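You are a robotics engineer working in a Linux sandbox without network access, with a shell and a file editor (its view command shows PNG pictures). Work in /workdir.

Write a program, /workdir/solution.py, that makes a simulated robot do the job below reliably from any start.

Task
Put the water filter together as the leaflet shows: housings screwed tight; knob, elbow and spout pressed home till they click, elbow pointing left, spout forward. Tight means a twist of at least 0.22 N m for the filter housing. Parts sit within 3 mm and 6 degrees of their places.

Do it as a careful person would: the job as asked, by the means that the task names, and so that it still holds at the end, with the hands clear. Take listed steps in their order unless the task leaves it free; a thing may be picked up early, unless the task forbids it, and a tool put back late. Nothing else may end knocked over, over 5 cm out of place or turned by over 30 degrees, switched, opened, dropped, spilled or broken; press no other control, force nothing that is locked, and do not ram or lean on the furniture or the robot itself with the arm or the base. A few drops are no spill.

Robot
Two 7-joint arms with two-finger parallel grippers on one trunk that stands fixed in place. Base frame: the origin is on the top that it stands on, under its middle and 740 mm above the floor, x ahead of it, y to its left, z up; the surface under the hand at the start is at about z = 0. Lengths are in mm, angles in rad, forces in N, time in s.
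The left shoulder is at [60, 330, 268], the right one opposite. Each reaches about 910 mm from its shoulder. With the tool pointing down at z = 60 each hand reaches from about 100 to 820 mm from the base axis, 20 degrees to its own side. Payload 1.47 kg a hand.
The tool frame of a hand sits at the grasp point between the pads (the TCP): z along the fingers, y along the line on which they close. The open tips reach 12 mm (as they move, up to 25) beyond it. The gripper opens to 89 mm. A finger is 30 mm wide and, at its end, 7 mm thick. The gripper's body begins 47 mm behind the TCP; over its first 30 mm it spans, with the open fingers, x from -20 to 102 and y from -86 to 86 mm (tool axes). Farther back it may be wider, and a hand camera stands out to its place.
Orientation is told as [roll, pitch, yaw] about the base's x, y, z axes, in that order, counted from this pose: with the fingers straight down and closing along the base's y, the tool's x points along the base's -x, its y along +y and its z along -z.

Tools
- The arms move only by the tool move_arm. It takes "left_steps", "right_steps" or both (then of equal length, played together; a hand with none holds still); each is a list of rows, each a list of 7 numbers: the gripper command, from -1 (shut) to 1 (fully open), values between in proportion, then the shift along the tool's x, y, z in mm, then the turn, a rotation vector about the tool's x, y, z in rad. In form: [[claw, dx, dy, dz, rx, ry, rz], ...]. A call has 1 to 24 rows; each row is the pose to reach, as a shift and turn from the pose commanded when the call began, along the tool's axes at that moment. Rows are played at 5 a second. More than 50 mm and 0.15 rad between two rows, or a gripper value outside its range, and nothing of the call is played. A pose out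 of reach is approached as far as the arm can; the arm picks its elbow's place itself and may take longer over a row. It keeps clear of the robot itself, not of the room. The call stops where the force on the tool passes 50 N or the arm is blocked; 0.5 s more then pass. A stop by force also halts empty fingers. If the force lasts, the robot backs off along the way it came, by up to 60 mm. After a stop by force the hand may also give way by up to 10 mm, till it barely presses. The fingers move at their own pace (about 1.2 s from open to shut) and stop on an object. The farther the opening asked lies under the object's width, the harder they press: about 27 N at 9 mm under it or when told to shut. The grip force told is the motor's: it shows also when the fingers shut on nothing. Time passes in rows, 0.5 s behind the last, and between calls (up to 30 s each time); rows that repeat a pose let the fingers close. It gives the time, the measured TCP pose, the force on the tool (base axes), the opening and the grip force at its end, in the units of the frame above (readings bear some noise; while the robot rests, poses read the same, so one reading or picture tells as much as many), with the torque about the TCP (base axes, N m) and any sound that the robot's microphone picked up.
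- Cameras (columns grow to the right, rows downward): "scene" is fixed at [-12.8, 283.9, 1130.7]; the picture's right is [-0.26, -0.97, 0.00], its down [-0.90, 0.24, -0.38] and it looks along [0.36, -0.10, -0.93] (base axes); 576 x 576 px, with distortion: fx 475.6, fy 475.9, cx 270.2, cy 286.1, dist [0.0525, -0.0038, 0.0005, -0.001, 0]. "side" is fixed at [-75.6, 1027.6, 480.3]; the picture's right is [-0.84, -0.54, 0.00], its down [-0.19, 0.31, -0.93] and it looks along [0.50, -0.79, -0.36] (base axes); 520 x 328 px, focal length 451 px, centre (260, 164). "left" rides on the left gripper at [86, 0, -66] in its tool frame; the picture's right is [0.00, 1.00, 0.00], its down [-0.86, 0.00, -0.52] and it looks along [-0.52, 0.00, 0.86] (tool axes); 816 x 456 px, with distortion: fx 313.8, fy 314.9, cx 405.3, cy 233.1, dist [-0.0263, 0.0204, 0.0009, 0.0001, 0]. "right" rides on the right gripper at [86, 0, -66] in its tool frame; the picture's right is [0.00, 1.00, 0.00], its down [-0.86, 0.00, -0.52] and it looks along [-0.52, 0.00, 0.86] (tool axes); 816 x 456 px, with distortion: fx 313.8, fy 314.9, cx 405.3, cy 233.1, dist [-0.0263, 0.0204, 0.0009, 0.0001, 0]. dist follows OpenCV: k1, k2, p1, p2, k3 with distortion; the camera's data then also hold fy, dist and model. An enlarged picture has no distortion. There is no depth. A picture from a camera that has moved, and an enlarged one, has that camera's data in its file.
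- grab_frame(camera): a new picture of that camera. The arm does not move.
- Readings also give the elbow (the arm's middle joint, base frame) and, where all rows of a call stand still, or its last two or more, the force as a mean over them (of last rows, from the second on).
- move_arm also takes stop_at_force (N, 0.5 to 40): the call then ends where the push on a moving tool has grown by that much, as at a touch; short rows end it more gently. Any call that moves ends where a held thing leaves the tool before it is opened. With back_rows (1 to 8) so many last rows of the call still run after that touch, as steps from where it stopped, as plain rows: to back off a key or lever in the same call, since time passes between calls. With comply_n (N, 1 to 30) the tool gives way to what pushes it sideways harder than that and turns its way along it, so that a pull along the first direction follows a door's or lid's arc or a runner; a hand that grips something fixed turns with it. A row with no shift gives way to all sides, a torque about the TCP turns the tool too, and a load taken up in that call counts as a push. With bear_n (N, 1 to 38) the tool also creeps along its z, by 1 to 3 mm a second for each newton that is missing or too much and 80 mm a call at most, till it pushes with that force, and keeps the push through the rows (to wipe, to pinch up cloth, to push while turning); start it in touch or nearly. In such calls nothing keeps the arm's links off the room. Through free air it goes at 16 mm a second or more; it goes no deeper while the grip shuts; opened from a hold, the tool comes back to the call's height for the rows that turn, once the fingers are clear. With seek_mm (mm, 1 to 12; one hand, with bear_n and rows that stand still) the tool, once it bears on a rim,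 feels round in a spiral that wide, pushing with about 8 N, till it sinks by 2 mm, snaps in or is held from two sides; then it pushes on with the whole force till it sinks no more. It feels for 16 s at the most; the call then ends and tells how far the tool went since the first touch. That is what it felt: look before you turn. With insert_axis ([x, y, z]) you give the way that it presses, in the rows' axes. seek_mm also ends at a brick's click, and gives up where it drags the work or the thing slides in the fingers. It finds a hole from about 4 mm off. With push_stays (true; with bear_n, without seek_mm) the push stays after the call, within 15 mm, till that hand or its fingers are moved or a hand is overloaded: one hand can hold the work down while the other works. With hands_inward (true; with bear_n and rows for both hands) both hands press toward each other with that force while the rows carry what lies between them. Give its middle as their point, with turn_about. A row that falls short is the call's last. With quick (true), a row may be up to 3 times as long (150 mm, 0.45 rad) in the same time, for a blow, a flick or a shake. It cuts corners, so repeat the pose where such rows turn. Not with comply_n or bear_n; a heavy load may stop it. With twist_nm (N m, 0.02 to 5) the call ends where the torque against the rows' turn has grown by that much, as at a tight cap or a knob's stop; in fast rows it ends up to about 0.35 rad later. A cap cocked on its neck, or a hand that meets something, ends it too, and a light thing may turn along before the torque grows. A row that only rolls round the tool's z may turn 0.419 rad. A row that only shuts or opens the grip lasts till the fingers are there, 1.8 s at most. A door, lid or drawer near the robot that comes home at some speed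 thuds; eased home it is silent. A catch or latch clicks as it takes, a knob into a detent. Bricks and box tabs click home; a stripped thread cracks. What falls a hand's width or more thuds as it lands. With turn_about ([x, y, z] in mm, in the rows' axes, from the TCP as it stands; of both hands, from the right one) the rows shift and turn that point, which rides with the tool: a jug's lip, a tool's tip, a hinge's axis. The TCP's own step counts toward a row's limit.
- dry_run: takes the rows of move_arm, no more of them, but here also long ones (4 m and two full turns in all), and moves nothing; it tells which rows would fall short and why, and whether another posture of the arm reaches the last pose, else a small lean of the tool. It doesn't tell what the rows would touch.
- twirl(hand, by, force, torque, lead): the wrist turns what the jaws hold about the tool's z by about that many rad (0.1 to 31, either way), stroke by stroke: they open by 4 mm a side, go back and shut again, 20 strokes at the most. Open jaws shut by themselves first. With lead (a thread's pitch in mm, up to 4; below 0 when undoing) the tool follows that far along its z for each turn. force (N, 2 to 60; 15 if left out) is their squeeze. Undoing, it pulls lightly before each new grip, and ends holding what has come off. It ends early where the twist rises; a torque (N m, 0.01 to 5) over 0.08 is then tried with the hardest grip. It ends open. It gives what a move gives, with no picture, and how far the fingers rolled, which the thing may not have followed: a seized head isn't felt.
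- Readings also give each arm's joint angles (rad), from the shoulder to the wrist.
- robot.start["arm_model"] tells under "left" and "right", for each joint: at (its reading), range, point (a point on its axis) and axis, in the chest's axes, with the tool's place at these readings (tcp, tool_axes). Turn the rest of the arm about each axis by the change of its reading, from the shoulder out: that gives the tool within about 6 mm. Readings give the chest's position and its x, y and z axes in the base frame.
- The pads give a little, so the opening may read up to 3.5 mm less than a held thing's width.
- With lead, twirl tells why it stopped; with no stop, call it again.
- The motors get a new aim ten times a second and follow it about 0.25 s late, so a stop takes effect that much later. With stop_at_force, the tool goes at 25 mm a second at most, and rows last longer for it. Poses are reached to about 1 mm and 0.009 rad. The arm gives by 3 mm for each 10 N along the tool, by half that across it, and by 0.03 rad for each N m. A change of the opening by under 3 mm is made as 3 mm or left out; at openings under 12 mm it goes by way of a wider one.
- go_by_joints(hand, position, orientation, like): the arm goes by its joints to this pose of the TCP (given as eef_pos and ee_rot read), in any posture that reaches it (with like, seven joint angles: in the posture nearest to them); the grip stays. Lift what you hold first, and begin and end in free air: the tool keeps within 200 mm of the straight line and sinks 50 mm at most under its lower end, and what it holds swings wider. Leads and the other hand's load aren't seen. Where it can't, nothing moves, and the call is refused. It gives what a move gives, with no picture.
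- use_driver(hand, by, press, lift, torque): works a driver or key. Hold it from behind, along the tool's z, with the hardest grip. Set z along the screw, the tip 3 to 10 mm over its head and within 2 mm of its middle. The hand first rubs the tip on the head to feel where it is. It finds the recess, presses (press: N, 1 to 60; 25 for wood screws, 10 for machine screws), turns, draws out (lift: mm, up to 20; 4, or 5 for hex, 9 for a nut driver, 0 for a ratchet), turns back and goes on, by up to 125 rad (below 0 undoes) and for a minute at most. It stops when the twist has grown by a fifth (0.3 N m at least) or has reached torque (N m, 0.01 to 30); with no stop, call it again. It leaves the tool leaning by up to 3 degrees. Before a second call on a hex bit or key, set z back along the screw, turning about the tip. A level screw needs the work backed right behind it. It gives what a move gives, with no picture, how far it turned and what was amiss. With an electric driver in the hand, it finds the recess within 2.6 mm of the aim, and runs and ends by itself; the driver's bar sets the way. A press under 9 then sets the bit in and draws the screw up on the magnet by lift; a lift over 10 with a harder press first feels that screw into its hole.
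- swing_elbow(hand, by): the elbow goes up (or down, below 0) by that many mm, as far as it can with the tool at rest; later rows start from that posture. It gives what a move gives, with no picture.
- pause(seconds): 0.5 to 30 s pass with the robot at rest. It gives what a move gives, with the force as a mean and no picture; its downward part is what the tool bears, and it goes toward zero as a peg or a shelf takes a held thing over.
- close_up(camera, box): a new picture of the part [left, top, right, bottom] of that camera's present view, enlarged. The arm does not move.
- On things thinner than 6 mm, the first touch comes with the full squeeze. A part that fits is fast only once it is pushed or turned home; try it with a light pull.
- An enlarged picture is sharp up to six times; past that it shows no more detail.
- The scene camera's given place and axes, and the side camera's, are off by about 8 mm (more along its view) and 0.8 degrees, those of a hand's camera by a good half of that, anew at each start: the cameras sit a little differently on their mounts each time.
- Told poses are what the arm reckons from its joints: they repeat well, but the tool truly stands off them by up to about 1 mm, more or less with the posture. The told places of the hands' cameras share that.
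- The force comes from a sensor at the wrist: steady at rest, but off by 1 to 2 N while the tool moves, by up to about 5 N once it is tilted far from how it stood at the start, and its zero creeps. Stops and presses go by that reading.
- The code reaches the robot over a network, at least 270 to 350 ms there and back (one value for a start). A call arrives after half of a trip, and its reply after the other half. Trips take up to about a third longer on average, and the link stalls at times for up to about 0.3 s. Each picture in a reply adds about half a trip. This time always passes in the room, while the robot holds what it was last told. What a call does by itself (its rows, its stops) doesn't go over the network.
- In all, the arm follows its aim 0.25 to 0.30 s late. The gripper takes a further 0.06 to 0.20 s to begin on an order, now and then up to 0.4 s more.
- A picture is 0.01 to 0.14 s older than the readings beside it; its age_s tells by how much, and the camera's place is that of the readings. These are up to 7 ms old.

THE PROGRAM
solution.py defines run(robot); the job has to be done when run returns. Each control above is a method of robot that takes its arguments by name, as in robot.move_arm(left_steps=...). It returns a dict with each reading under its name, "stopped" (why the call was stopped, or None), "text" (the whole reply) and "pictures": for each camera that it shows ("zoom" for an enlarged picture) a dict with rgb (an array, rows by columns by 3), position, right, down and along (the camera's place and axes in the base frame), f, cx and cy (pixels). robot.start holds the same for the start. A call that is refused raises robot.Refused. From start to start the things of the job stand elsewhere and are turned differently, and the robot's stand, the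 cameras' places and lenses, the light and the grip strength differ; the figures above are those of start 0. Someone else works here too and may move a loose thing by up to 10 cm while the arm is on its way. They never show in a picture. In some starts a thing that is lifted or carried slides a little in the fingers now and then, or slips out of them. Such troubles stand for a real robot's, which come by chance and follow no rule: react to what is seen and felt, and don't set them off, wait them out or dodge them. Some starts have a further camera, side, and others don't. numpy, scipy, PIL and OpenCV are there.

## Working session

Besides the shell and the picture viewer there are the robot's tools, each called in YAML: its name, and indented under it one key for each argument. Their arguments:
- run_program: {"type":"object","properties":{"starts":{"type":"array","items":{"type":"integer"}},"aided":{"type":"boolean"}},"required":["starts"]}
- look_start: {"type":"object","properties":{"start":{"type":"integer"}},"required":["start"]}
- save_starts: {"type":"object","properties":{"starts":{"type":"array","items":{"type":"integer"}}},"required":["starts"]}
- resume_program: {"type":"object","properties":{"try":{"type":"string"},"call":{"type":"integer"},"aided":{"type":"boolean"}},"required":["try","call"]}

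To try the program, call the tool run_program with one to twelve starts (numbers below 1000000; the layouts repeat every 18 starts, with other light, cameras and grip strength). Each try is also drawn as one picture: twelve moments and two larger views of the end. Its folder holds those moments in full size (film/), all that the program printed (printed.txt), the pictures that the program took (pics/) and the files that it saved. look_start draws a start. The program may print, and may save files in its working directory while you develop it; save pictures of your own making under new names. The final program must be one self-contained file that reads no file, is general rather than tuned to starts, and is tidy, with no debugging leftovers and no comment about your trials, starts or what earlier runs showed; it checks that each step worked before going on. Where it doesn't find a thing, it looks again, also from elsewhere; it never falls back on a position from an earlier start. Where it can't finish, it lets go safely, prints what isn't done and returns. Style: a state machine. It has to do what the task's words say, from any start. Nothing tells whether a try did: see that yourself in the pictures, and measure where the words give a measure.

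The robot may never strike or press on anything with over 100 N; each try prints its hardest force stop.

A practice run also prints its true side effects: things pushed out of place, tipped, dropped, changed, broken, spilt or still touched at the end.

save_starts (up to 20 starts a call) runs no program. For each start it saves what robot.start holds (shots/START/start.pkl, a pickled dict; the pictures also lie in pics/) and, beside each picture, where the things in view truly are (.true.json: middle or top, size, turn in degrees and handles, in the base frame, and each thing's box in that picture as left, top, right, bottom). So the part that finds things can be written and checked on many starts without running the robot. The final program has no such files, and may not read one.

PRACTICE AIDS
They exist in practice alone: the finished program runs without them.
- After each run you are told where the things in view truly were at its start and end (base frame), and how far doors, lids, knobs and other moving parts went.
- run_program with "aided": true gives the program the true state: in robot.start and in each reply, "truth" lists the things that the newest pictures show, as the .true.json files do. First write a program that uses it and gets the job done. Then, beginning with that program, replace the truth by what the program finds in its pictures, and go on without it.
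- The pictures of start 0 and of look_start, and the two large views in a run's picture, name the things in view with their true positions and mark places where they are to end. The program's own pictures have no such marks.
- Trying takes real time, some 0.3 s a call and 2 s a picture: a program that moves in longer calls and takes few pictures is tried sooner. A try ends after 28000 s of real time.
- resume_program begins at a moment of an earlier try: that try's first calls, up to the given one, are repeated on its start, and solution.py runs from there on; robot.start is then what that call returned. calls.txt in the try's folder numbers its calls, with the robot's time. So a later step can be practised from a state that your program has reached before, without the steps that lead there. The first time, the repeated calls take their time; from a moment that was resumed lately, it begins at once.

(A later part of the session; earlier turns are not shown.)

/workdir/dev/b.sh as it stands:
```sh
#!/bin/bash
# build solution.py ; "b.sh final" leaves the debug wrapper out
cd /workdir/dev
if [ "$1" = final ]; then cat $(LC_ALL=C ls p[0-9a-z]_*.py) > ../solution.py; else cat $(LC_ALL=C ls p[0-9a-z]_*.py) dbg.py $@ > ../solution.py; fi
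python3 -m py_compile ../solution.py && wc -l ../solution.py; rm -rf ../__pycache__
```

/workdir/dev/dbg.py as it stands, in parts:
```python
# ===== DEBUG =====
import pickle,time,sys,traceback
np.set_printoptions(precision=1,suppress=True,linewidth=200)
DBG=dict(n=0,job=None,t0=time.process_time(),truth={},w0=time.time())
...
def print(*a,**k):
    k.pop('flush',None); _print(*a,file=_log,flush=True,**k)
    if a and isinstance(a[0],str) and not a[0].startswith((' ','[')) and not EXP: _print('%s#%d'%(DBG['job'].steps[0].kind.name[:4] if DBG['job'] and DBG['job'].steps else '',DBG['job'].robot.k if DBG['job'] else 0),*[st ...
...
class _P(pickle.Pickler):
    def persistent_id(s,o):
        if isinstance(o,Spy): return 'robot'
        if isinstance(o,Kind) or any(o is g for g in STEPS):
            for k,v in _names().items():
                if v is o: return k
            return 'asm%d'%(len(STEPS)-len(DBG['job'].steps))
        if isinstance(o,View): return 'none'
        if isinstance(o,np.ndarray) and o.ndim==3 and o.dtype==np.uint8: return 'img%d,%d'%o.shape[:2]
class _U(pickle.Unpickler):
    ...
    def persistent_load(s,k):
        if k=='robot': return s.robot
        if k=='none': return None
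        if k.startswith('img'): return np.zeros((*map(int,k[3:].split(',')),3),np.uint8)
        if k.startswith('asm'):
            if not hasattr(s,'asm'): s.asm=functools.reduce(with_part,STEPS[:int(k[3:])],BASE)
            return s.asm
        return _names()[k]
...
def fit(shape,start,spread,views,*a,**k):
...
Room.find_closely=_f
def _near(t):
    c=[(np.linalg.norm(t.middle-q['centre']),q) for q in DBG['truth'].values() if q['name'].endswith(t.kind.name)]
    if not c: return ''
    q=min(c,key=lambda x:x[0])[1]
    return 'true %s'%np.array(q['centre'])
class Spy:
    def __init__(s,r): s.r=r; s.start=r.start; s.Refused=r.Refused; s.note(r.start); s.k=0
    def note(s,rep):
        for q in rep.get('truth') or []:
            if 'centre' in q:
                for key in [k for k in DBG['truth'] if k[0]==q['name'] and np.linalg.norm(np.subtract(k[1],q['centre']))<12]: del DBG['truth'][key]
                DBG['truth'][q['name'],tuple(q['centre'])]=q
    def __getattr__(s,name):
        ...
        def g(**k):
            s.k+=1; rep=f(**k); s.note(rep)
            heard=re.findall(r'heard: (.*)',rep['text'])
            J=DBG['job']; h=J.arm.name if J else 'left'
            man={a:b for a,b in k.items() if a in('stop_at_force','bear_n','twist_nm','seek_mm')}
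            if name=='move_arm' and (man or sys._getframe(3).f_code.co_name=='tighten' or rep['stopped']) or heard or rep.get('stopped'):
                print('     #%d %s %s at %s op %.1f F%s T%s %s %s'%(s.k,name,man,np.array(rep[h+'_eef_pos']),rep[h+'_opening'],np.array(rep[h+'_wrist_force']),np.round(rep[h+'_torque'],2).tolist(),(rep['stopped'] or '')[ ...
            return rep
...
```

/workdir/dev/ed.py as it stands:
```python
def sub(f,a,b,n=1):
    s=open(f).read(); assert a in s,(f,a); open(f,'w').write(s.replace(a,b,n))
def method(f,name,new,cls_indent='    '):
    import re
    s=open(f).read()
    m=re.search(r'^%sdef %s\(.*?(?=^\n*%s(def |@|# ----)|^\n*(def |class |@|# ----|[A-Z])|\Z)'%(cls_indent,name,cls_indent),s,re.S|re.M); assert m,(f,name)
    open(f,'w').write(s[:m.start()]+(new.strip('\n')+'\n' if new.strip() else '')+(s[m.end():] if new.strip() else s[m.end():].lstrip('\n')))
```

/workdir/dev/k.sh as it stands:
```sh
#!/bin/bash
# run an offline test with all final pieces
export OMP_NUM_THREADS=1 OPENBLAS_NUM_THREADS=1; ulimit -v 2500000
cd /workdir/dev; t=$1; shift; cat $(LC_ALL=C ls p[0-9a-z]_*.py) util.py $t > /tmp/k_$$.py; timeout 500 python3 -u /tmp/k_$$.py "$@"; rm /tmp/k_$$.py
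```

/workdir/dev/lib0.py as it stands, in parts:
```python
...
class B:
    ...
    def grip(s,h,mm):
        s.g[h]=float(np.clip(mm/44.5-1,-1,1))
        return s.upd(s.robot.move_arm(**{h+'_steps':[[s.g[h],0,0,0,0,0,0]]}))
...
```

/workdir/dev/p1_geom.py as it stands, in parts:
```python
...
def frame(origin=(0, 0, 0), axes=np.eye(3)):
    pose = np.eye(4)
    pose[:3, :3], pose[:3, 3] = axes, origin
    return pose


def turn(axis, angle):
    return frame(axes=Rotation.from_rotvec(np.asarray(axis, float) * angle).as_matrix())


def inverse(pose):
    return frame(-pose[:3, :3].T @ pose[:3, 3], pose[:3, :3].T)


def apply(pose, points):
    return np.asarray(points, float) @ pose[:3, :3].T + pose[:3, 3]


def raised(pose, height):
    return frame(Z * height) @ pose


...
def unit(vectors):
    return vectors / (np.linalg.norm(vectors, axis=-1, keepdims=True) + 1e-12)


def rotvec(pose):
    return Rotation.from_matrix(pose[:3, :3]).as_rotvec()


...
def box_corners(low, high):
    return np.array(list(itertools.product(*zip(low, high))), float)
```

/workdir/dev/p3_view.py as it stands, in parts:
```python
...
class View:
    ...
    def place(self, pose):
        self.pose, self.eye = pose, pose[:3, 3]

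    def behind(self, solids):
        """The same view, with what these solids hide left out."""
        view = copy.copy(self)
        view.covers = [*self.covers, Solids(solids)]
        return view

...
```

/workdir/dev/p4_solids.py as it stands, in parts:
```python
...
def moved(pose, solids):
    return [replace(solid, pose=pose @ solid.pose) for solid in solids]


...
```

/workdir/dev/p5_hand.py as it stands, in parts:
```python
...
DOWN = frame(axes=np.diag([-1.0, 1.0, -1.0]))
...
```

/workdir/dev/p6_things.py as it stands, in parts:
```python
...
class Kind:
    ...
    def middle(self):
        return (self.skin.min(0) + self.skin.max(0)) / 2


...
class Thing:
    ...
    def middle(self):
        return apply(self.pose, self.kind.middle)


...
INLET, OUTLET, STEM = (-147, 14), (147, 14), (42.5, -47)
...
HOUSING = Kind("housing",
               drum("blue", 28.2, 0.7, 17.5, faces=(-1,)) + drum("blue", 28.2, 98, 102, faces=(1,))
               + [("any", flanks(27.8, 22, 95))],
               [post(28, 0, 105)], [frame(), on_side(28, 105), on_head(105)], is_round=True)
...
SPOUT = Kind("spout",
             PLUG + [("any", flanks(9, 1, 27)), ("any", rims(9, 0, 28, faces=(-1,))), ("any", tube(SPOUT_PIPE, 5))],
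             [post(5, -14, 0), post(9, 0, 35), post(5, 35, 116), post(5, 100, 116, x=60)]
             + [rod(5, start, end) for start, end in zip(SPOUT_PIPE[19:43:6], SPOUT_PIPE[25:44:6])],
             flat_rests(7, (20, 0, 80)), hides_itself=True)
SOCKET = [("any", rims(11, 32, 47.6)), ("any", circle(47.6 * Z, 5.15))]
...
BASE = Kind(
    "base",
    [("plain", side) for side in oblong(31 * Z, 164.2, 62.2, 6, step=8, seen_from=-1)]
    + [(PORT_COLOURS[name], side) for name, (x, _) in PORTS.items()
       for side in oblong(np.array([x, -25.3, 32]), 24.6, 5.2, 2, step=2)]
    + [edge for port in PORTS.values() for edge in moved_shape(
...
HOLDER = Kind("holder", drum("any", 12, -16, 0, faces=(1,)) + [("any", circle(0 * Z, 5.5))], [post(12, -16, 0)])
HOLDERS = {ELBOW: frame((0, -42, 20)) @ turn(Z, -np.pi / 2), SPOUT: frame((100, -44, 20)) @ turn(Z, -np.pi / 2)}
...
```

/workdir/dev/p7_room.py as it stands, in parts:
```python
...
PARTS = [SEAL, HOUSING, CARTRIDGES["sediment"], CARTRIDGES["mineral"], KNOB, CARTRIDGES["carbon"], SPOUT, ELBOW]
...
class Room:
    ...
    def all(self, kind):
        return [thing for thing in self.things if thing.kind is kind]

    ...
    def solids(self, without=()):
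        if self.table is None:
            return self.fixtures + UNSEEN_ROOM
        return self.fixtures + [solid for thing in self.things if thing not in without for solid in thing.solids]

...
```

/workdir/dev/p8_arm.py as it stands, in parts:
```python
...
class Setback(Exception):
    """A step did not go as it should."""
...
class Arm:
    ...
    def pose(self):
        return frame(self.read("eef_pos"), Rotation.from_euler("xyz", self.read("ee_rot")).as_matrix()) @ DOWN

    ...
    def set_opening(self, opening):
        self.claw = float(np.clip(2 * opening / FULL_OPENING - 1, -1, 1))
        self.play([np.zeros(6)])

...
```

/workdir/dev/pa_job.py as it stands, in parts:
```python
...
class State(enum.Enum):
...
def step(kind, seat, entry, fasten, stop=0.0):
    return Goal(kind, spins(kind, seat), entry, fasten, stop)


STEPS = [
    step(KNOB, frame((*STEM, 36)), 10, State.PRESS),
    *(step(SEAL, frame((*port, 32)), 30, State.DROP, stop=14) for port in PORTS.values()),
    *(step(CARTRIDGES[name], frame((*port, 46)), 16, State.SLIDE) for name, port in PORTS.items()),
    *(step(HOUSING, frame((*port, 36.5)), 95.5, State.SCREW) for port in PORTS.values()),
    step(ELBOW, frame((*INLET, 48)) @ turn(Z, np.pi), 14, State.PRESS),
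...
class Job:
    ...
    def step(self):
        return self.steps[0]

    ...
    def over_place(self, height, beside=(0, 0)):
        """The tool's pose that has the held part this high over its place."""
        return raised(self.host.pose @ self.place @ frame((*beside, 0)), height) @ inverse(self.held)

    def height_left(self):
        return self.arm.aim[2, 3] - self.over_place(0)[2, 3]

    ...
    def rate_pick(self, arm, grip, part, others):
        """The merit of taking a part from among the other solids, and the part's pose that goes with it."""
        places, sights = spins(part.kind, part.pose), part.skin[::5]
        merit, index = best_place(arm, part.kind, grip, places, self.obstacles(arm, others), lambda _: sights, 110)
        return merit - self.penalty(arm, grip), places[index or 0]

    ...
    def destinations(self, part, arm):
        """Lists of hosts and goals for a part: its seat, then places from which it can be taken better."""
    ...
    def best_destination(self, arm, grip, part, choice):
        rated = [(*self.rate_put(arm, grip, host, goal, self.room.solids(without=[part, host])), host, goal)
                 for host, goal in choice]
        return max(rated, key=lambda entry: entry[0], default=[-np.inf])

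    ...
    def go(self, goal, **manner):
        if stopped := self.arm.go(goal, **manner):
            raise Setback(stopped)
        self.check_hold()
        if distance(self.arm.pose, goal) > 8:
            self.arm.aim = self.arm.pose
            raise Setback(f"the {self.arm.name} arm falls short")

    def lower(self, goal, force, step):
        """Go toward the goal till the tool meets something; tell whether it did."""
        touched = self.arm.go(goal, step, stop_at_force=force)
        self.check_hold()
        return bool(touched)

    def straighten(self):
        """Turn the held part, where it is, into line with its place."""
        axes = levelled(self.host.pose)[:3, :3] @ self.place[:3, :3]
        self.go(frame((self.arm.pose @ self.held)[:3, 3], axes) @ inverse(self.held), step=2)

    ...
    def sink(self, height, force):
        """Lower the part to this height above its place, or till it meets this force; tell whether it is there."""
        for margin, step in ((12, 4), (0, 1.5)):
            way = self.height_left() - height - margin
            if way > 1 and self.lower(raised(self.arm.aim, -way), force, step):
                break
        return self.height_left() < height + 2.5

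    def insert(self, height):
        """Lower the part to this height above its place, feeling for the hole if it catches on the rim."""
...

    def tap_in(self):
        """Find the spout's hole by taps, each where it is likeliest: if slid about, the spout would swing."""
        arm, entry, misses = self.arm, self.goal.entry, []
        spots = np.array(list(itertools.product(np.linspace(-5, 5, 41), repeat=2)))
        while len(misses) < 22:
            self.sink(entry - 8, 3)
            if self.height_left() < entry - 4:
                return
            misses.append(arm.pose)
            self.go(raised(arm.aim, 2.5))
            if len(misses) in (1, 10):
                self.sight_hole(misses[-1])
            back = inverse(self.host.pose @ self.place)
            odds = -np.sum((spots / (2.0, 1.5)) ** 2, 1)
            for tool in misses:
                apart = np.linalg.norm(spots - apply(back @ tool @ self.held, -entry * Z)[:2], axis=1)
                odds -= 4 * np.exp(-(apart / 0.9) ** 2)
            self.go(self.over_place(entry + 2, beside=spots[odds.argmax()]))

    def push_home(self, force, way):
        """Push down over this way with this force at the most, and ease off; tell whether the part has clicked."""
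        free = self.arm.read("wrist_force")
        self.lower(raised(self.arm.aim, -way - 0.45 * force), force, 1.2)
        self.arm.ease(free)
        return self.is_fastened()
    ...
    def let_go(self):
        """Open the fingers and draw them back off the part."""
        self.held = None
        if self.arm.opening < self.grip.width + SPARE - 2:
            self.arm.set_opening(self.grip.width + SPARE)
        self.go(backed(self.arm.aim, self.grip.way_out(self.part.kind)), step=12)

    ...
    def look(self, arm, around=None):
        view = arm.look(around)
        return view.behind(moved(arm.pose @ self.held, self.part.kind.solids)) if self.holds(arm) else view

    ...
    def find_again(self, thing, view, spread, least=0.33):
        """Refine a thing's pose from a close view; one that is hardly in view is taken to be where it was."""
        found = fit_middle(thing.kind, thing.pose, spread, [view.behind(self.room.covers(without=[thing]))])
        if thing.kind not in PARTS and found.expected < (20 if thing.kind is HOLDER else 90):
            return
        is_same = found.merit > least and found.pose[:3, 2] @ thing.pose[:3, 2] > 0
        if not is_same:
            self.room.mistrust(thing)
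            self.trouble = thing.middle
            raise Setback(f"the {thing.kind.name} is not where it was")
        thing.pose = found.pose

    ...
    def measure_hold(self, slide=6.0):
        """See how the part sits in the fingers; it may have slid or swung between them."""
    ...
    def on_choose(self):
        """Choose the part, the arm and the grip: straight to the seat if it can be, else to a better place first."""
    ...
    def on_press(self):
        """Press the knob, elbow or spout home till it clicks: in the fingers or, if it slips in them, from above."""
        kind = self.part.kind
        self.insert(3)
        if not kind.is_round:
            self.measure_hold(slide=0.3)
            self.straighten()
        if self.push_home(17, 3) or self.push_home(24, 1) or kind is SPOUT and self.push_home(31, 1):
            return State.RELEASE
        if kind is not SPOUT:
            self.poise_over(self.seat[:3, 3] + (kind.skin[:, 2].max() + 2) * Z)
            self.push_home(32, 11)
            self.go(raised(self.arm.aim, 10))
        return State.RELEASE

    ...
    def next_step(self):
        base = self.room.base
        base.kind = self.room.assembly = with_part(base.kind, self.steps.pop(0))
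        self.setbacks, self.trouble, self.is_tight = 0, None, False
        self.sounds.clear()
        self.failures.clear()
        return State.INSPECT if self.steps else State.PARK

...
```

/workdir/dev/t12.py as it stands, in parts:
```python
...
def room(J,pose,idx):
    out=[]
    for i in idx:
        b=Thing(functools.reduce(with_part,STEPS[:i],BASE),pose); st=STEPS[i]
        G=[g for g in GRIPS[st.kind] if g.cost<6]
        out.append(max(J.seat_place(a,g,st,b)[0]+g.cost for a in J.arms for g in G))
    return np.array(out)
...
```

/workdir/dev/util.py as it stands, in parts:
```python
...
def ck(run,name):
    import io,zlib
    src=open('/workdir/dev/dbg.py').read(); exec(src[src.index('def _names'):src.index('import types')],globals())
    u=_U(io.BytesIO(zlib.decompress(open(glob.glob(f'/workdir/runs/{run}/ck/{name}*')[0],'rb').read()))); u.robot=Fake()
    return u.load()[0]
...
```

```bash
cd /workdir/dev; cat > /tmp/e.py <<'E'
import sys,re; sys.path.insert(0,'/workdir/dev')
from ed import *
f='pa_job.py'
method(f,'straighten','''
    def point_home(self):
        """Turn the held part about its plug till it points the way of its place."""
        part = self.arm.pose @ self.held
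        pivot, angle = frame(part[:3, 3]), rotvec(self.host.pose @ self.place @ inverse(part))[2]
        if abs(angle) > 0.025:
            self.go(pivot @ turn(Z, angle) @ inverse(pivot) @ self.arm.aim, step=2)
''')
sub(f,"self.straighten()","self.point_home()")
method(f,'tap_in','''
    def tap_in(self):
        """Find the spout's hole by taps, each where it is likeliest: if slid about, the spout would swing."""
        arm, entry, misses = self.arm, self.goal.entry, []
        spots = np.array(list(itertools.product(np.linspace(-5, 5, 41), repeat=2)))
        while len(misses) < 22:
            self.sink(entry - 8, 3)
            if self.height_left() < entry - 0.8:
                self.sink(entry - 8, 6)
            if self.height_left() < entry - 4:
                return
            if not misses:
                self.held = inverse(arm.pose) @ raised(arm.pose @ self.held, entry - self.height_left())
            misses.append(arm.pose)
            self.go(raised(arm.aim, 2.5))
            if len(misses) in (1, 10) and self.goal is self.step:
                self.sight_socket()
            back = inverse(self.host.pose @ self.place)
            odds = -np.sum((spots / (2.0, 1.5)) ** 2, 1)
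            for tool in misses:
                apart = np.linalg.norm(spots - apply(back @ tool @ self.held, -entry * Z)[:2], axis=1)
                odds -= 4 * np.exp(-(apart / 0.9) ** 2)
            self.go(self.over_place(entry + 2, beside=spots[odds.argmax()]))
''')
method(f,'sight_hole','''
    def sight_socket(self):
        """Hold the spout beside its socket, and measure both in one enlarged picture."""
        arm, base = self.arm, self.host
        aside = inverse(self.held)[:2, 1]
        self.go(self.over_place(self.goal.entry + 5, beside=26 * unit(aside * np.sign(aside.sum()))))
        self.measure_hold(slide=0.3)
        spout, socket = arm.pose @ self.held, base.pose @ frame((*OUTLET, 0))
        view = arm.look(np.r_[apply(spout, box_corners((-12, -12, -14), (12, 12, 35))),
                              apply(socket, box_corners((-14, -14, 32), (14, 14, 48)))])
        level = (3, 3, 0, 0, 0, 0)
        found = fit(SOCKET, socket, level, [view.behind(moved(spout, SPOUT.solids))], grain=0.2)
        if found.merit > 0.25:
            base.pose = found.pose @ inverse(socket) @ base.pose
        found = fit(SPOUT.shape, spout, level, [view], grain=0.2)
        if found.merit > 0.25:
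            self.held = inverse(arm.pose) @ found.pose
''')
sub(f,'''        if thing.kind not in PARTS and found.expected < (20 if thing.kind is HOLDER else 90):
            return
        is_same = found.merit > least and found.pose[:3, 2] @ thing.pose[:3, 2] > 0
        if not is_same:
''','''        if thing is self.room.base and found.expected < 100 and found.count < 40:
            return
        if found.merit < least or found.pose[:3, 2] @ thing.pose[:3, 2] < 0:
''')
sub(f,"a close view; one that is hardly in view is taken to be where it was.","a close view; if the base is hardly in view it is taken to be where it was.")
d='dbg.py'
sub(d,"""            s.k+=1; rep=f(**k); s.note(rep)
""","""            s.k+=1
            try: rep=f(**k)
            except s.Refused as e:
                s.k-=1; print('     REFUSED',name,np.round(k.get('position',0)),str(e)[:160]); raise
            s.note(rep)
""")
sub(d,"""(rep['stopped'] or '')[:70],heard or ''))""","""(rep['stopped'] or '')[:70],heard or ''),end='')
                if J and J.held is not None and J.host is not None and J.place is not None and J.part.kind in HOLDERS:
                    T=frame(rep[h+'_eef_pos'],Rotation.from_euler('xyz',rep[h+'_ee_rot']).as_matrix())@DOWN
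                    print(' tip',apply(inverse(J.host.pose@J.place)@T@J.held,-14*Z),end='')
                print()""")
sub(d,"""def _near(t):
    c=[(np.linalg.norm(t.middle-q['centre']),q) for q in DBG['truth'].values() if q['name'].endswith(t.kind.name)]
    if not c: return ''
    q=min(c,key=lambda x:x[0])[1]
    return 'true %s'%np.array(q['centre'])""","""def _near(t):
    c=[(np.linalg.norm(t.middle-q['centre']),q) for q in DBG['truth'].values() if q['name'].endswith(t.kind.name)]
    if not c: return ''
    q=min(c,key=lambda x:x[0])[1]
    return 'true %s y%s t%s d%s'%(np.array(q['centre']),q.get('yaw'),q.get('tilt'),t.middle-q['centre'])
_fa=Job.find_again
def _f2(self,thing,*a,**k):
    try: _fa(self,thing,*a,**k)
    finally:
        if thing.kind in PARTS and DBG['truth']: print('       ',_near(thing))
Job.find_again=_f2""")
sub(d,"""        for q in rep.get('truth') or []:
            if 'centre' in q:
                for key in [k for k in DBG['truth'] if k[0]==q['name'] and np.linalg.norm(np.subtract(k[1],q['centre']))<12]: del DBG['truth'][key]""","""        for q in rep.get('truth') or []:
            if 'centre' in q:
                for key in [k for k in DBG['truth'] if k[0]==q['name'] and (np.linalg.norm(np.subtract(k[1],q['centre']))<12 or not re.search('seal|housing',k[0]))]: del DBG['truth'][key]""")
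sub(d,"import pickle,time,sys,traceback","import pickle,time,sys,traceback,warnings; warnings.filterwarnings('ignore','Gimbal')")
E
python3 /tmp/e.py; ./b.sh; cat > t26.py <<'E'
for run in sys.argv[1:]:
    f=sorted(glob.glob(f'/workdir/runs/{run}/ck/*_CHOOSE.pkl'),key=lambda f:int(os.path.basename(f).split('_')[0]))[0]
    J=ck(run,os.path.basename(f)); J.park=lambda a:None; t0=time.time(); print('==',run,end=' ')
    for t in J.room.all(HOUSING):
        if t.pose[2,2]<-.9: t.pose=t.pose@frame(105*Z)@turn(Y,np.pi)
    while J.steps:
        try: J.on_choose()
        except Setback as e: print('\n   !!',e,[t.middle.round() for t in J.room.all(J.step.kind)]); J.next_step(); continue
        m,_=J.rate_pick(J.arm,J.grip,J.part,J.room.solids(without=[J.part])); d='%s %s c%.0f %.0f/'%(J.part.kind.name[:4],J.arm.name[0],J.grip.cost,m+J.grip.cost)
        for ch in J.destinations(J.part,J.arm):
            r=J.best_destination(J.arm,J.grip,J.part,ch)
            if r[0]>-np.inf: break
        print(d+'%.0f'%(r[0]+J.grip.cost),end='; ')
        if r[3] is not J.step:
            J.part.pose=r[2].pose@r[1]; print('REST',J.part.pose[:3,3].round(),J.part.pose[2,2].round(),end='; '); J.setbacks+=1
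            if J.setbacks<3: continue
        elif J.part.kind is HOUSING and not J.grip.is_straight: J.part.pose=raised(J.seat,7); continue
        J.room.things.remove(J.part); J.next_step()
    print('%.0fs'%(time.time()-t0))
E
(./k.sh t26.py 024_start{19,20,21,22,24,25} > /tmp/a.txt &  ./k.sh t26.py 024_start{28,29,30,31,32,33} > /tmp/b.txt; wait); cat /tmp/a.txt /tmp/b.txt
```

```text
2207 ../solution.py
== 024_start19 knob r c0 11/34; seal r c6 31/32; seal r c6 30/33; seal r c6 25/32; sedi r c3 34/32; carb r c0 32/32; mine r c0 34/34; hous r c3 32/33; hous r c0 24/24; hous r c3 32/32; hous r c0 26/27; hous r c3 14/32; hous r c0 26/28; elbo r c0 22/34; REST [ 247. -674.   21.] 1.0; elbo r c6 15/27; spou r c0 33/29; 36s
== 024_start20 knob r c2 29/33; seal r c6 31/33; seal r c6 31/33; seal r c6 31/31; sedi r c0 34/34; carb r c0 34/33; mine r c0 34/32; hous r c0 32/33; hous r c0 32/27; hous r c14 18/24; hous r c0 26/25; elbo r c0 21/21; spou r c0 33/28; 30s
== 024_start21 knob r c3 32/34; seal l c6 34/31; seal l c6 34/33; seal l c6 27/33; sedi l c0 34/31; carb r c0 29/32; mine l c0 33/33; hous r c0 34/31; hous r c0 30/27; hous r c6 19/12; hous l c0 26/28; elbo r c2 22/24; spou r c0 34/27; 30s
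== 024_start22 knob r c12 14/32; seal l c6 34/33; seal l c6 34/30; seal l c9 32/28; sedi l c0 34/34; carb r c0 25/33; mine l c0 33/28; hous r c0 33/33; hous r c3 32/33; hous r c0 26/27; hous r c20 31/34; REST [ 406. -308.   32.] 0.0; hous r c8 20/29; hous r c0 26/25; elbo r c0 21/17; spou r c0 34/29; 32s
== 024_start24 knob r c3 33/34; seal r c6 31/33; seal r c6 31/34; seal r c6 31/32; sedi r c0 34/33; carb r c0 33/32; mine r c0 34/33; hous r c0 32/33; hous r c0 32/27; hous r c8 34/28; hous r c0 26/26; elbo r c0 23/9; spou r c0 33/29; 30s
== 024_start25 knob r c12 28/33; seal l c6 34/33; seal l c6 34/33; seal l c6 32/31; sedi l c0 34/33; carb l c3 31/33; mine l c0 32/33; hous r c0 32/31; hous r c3 32/32; hous l c0 26/27; hous l c6 21/13; hous l c0 26/24; elbo r c2 19/28; spou l c5 20/14; 29s
== 024_start28 knob r c0 31/33; seal r c6 31/31; seal r c6 31/31; seal r c6 30/33; sedi r c3 34/32; carb r c0 33/31; mine r c0 34/34; hous r c3 32/31; hous r c0 17/13; hous r c3 32/32; hous r c0 25/26; hous r c8 26/31; hous r c0 26/28; elbo r c0 22/34; REST [ 248. -624.   20.] 1.0; elbo r c6 20/14; spou r c0 33/29; 37s
== 024_start29 knob r c2 13/33; seal r c6 31/33; seal r c6 31/33; seal r c6 30/29; sedi r c0 34/34; carb r c3 33/33; mine r c0 34/33; hous r c0 32/31; hous r c3 31/33; hous r c0 26/27; hous r c12 7/23; hous r c0 26/17; elbo r c0 18/19; spou r c5 32/20; 32s
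== 024_start30 knob r c5 21/33; seal l c6 34/33; seal l c6 34/33; seal l c9 33/33; sedi l c0 34/33; carb l c6 32/33; mine l c0 32/33; hous r c0 32/31; hous r c3 32/32; hous l c0 26/27; hous r c20 32/34; REST [ 350. -198.   32.] 0.0; hous r c12 33/9; hous l c0 26/28; elbo r c2 19/28; spou r c2 33/25; 34s
== 024_start31 knob r c2 32/34; seal r c6 31/33; seal r c6 31/33; seal r c6 30/33; sedi r c0 34/34; carb r c0 33/32; mine r c0 33/32; hous r c0 32/33; hous r c0 32/27; hous r c3 27/31; hous r c0 26/25; elbo r c0 23/9; spou r c0 33/29; 30s
== 024_start32 knob r c5 15/31; seal l c6 34/33; seal l c6 34/33; seal l c9 33/33; sedi l c0 34/34; carb l c6 32/33; mine l c0 32/33; hous r c0 34/32; hous r c3 34/32; hous l c0 26/27; hous r c3 31/32; hous l c0 25/26; elbo r c0 18/7; spou r c0 33/29; 33s
== 024_start33 knob r c0 30/33; seal r c6 31/33; seal r c6 31/33; seal r c6 31/33; sedi r c0 34/34; carb r c0 34/32; mine r c0 34/33; hous r c0 32/31; hous r c0 32/27; hous r c10 14/31; hous r c0 26/26; elbo r c0 23/9; spou r c0 33/29; 26s
```

```bash
cd /workdir/dev; cat > /tmp/e.py <<'E'
import sys,re; sys.path.insert(0,'/workdir/dev')
from ed import *
d='dbg.py'
sub(d,"return 'asm%d'%(len(STEPS)-len(DBG['job'].steps))","return 'asm:'+','.join(str(i) for i,q in enumerate(STEPS) if q not in DBG['job'].steps)")
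sub(d,"functools.reduce(with_part,STEPS[:int(k[3:])],BASE)","functools.reduce(with_part,[STEPS[int(i)] for i in k[4:].split(',') if i] if ':' in k else STEPS[:int(k[3:])],BASE)")
E
python3 /tmp/e.py; cat > x3.py <<'E'
# drops and spout practice
S=int(os.getcwd().split('start')[-1].split('/')[0]) if 'start' in os.getcwd() else 0
print('     cwd',os.getcwd(),S)
rng=np.random.default_rng(S)
# (step index, drops, repeats)
SCHED={2:[(11,0,3),(0,3,0),(4,9,0)],3:[(1,3,0),(10,3,0),(7,9,0)],4:[(11,3,1),(5,2,0),(0,9,0)],5:[(11,0,3),(7,3,0),(6,9,0)],
       6:[(10,4,0),(11,9,0)],7:[(0,4,0),(1,9,0)],8:[(7,9,0)],9:[(4,3,0),(5,3,0),(6,9,0)]}[(S//18-2)%8+2]
T_MAX=1000
DROPS={STEPS[i]:d for i,d,r in SCHED}; REP={STEPS[i]:r for i,d,r in SCHED}
_mr=Job.on_inspect
def _m(self):
    if not DBG.get('init'):
        DBG['init']=1; first=[STEPS[i] for i,_,_ in SCHED]
        self.steps=first+[q for q in STEPS if q not in first]
        if self.shift is None: self.shift=0*X
    return _mr(self)
Job.on_inspect=_m
_tr=Job.travel
def _t(self,arm,goal):
    if sys._getframe(1).f_code.co_name=='carry' and self.goal is self.step and DROPS.get(self.step,0)>0:
        DROPS[self.step]-=1; f=rng.choice([0,0,.3,.6,.9])
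        if f:
            c=inverse(arm.pose)@goal; P=arm.pose@frame(c[:3,3]*f)@turn(rotvec(c),f)
            with contextlib.suppress(NoWay): _tr(self,arm,raised(P,20))
        print('DROP',f,(arm.pose@self.held)[:3,3].round()); arm.set_opening(self.grip.width+12); arm.set_opening(0)
        self.setbacks=0; self.failures.clear(); raise Setback('dropped')
    return _tr(self,arm,goal)
Job.travel=_t
_ins=Job.insert
def _i(self,h):
    _ins(self,h)
    if self.goal is self.step and REP.get(self.step,0)>0:
        REP[self.step]-=1; print('IN; again'); self.go(raised(self.arm.aim,20),step=4); self.go(frame(rng.uniform(-25,25,3)*(1,1,0)+50*Z)@self.arm.aim)
        self.misfits=0; raise Again()
Job.insert=_i
class Again(Exception): pass
_op=Job.on_press
def _o(self):
    try: return _op(self)
    except Again: return State.CARRY
Job.on_press=_o
_os=Job.on_screw
def _o2(self):
    self.insert(9); self.lower(raised(self.arm.aim,-8),4,1.2); self.let_go(); self.go(raised(self.arm.aim,35)); print('HOUSING SET'); return self.next_step()
Job.on_screw=_o2
E
./b.sh x3.py
```

```text
2252 ../solution.py
```

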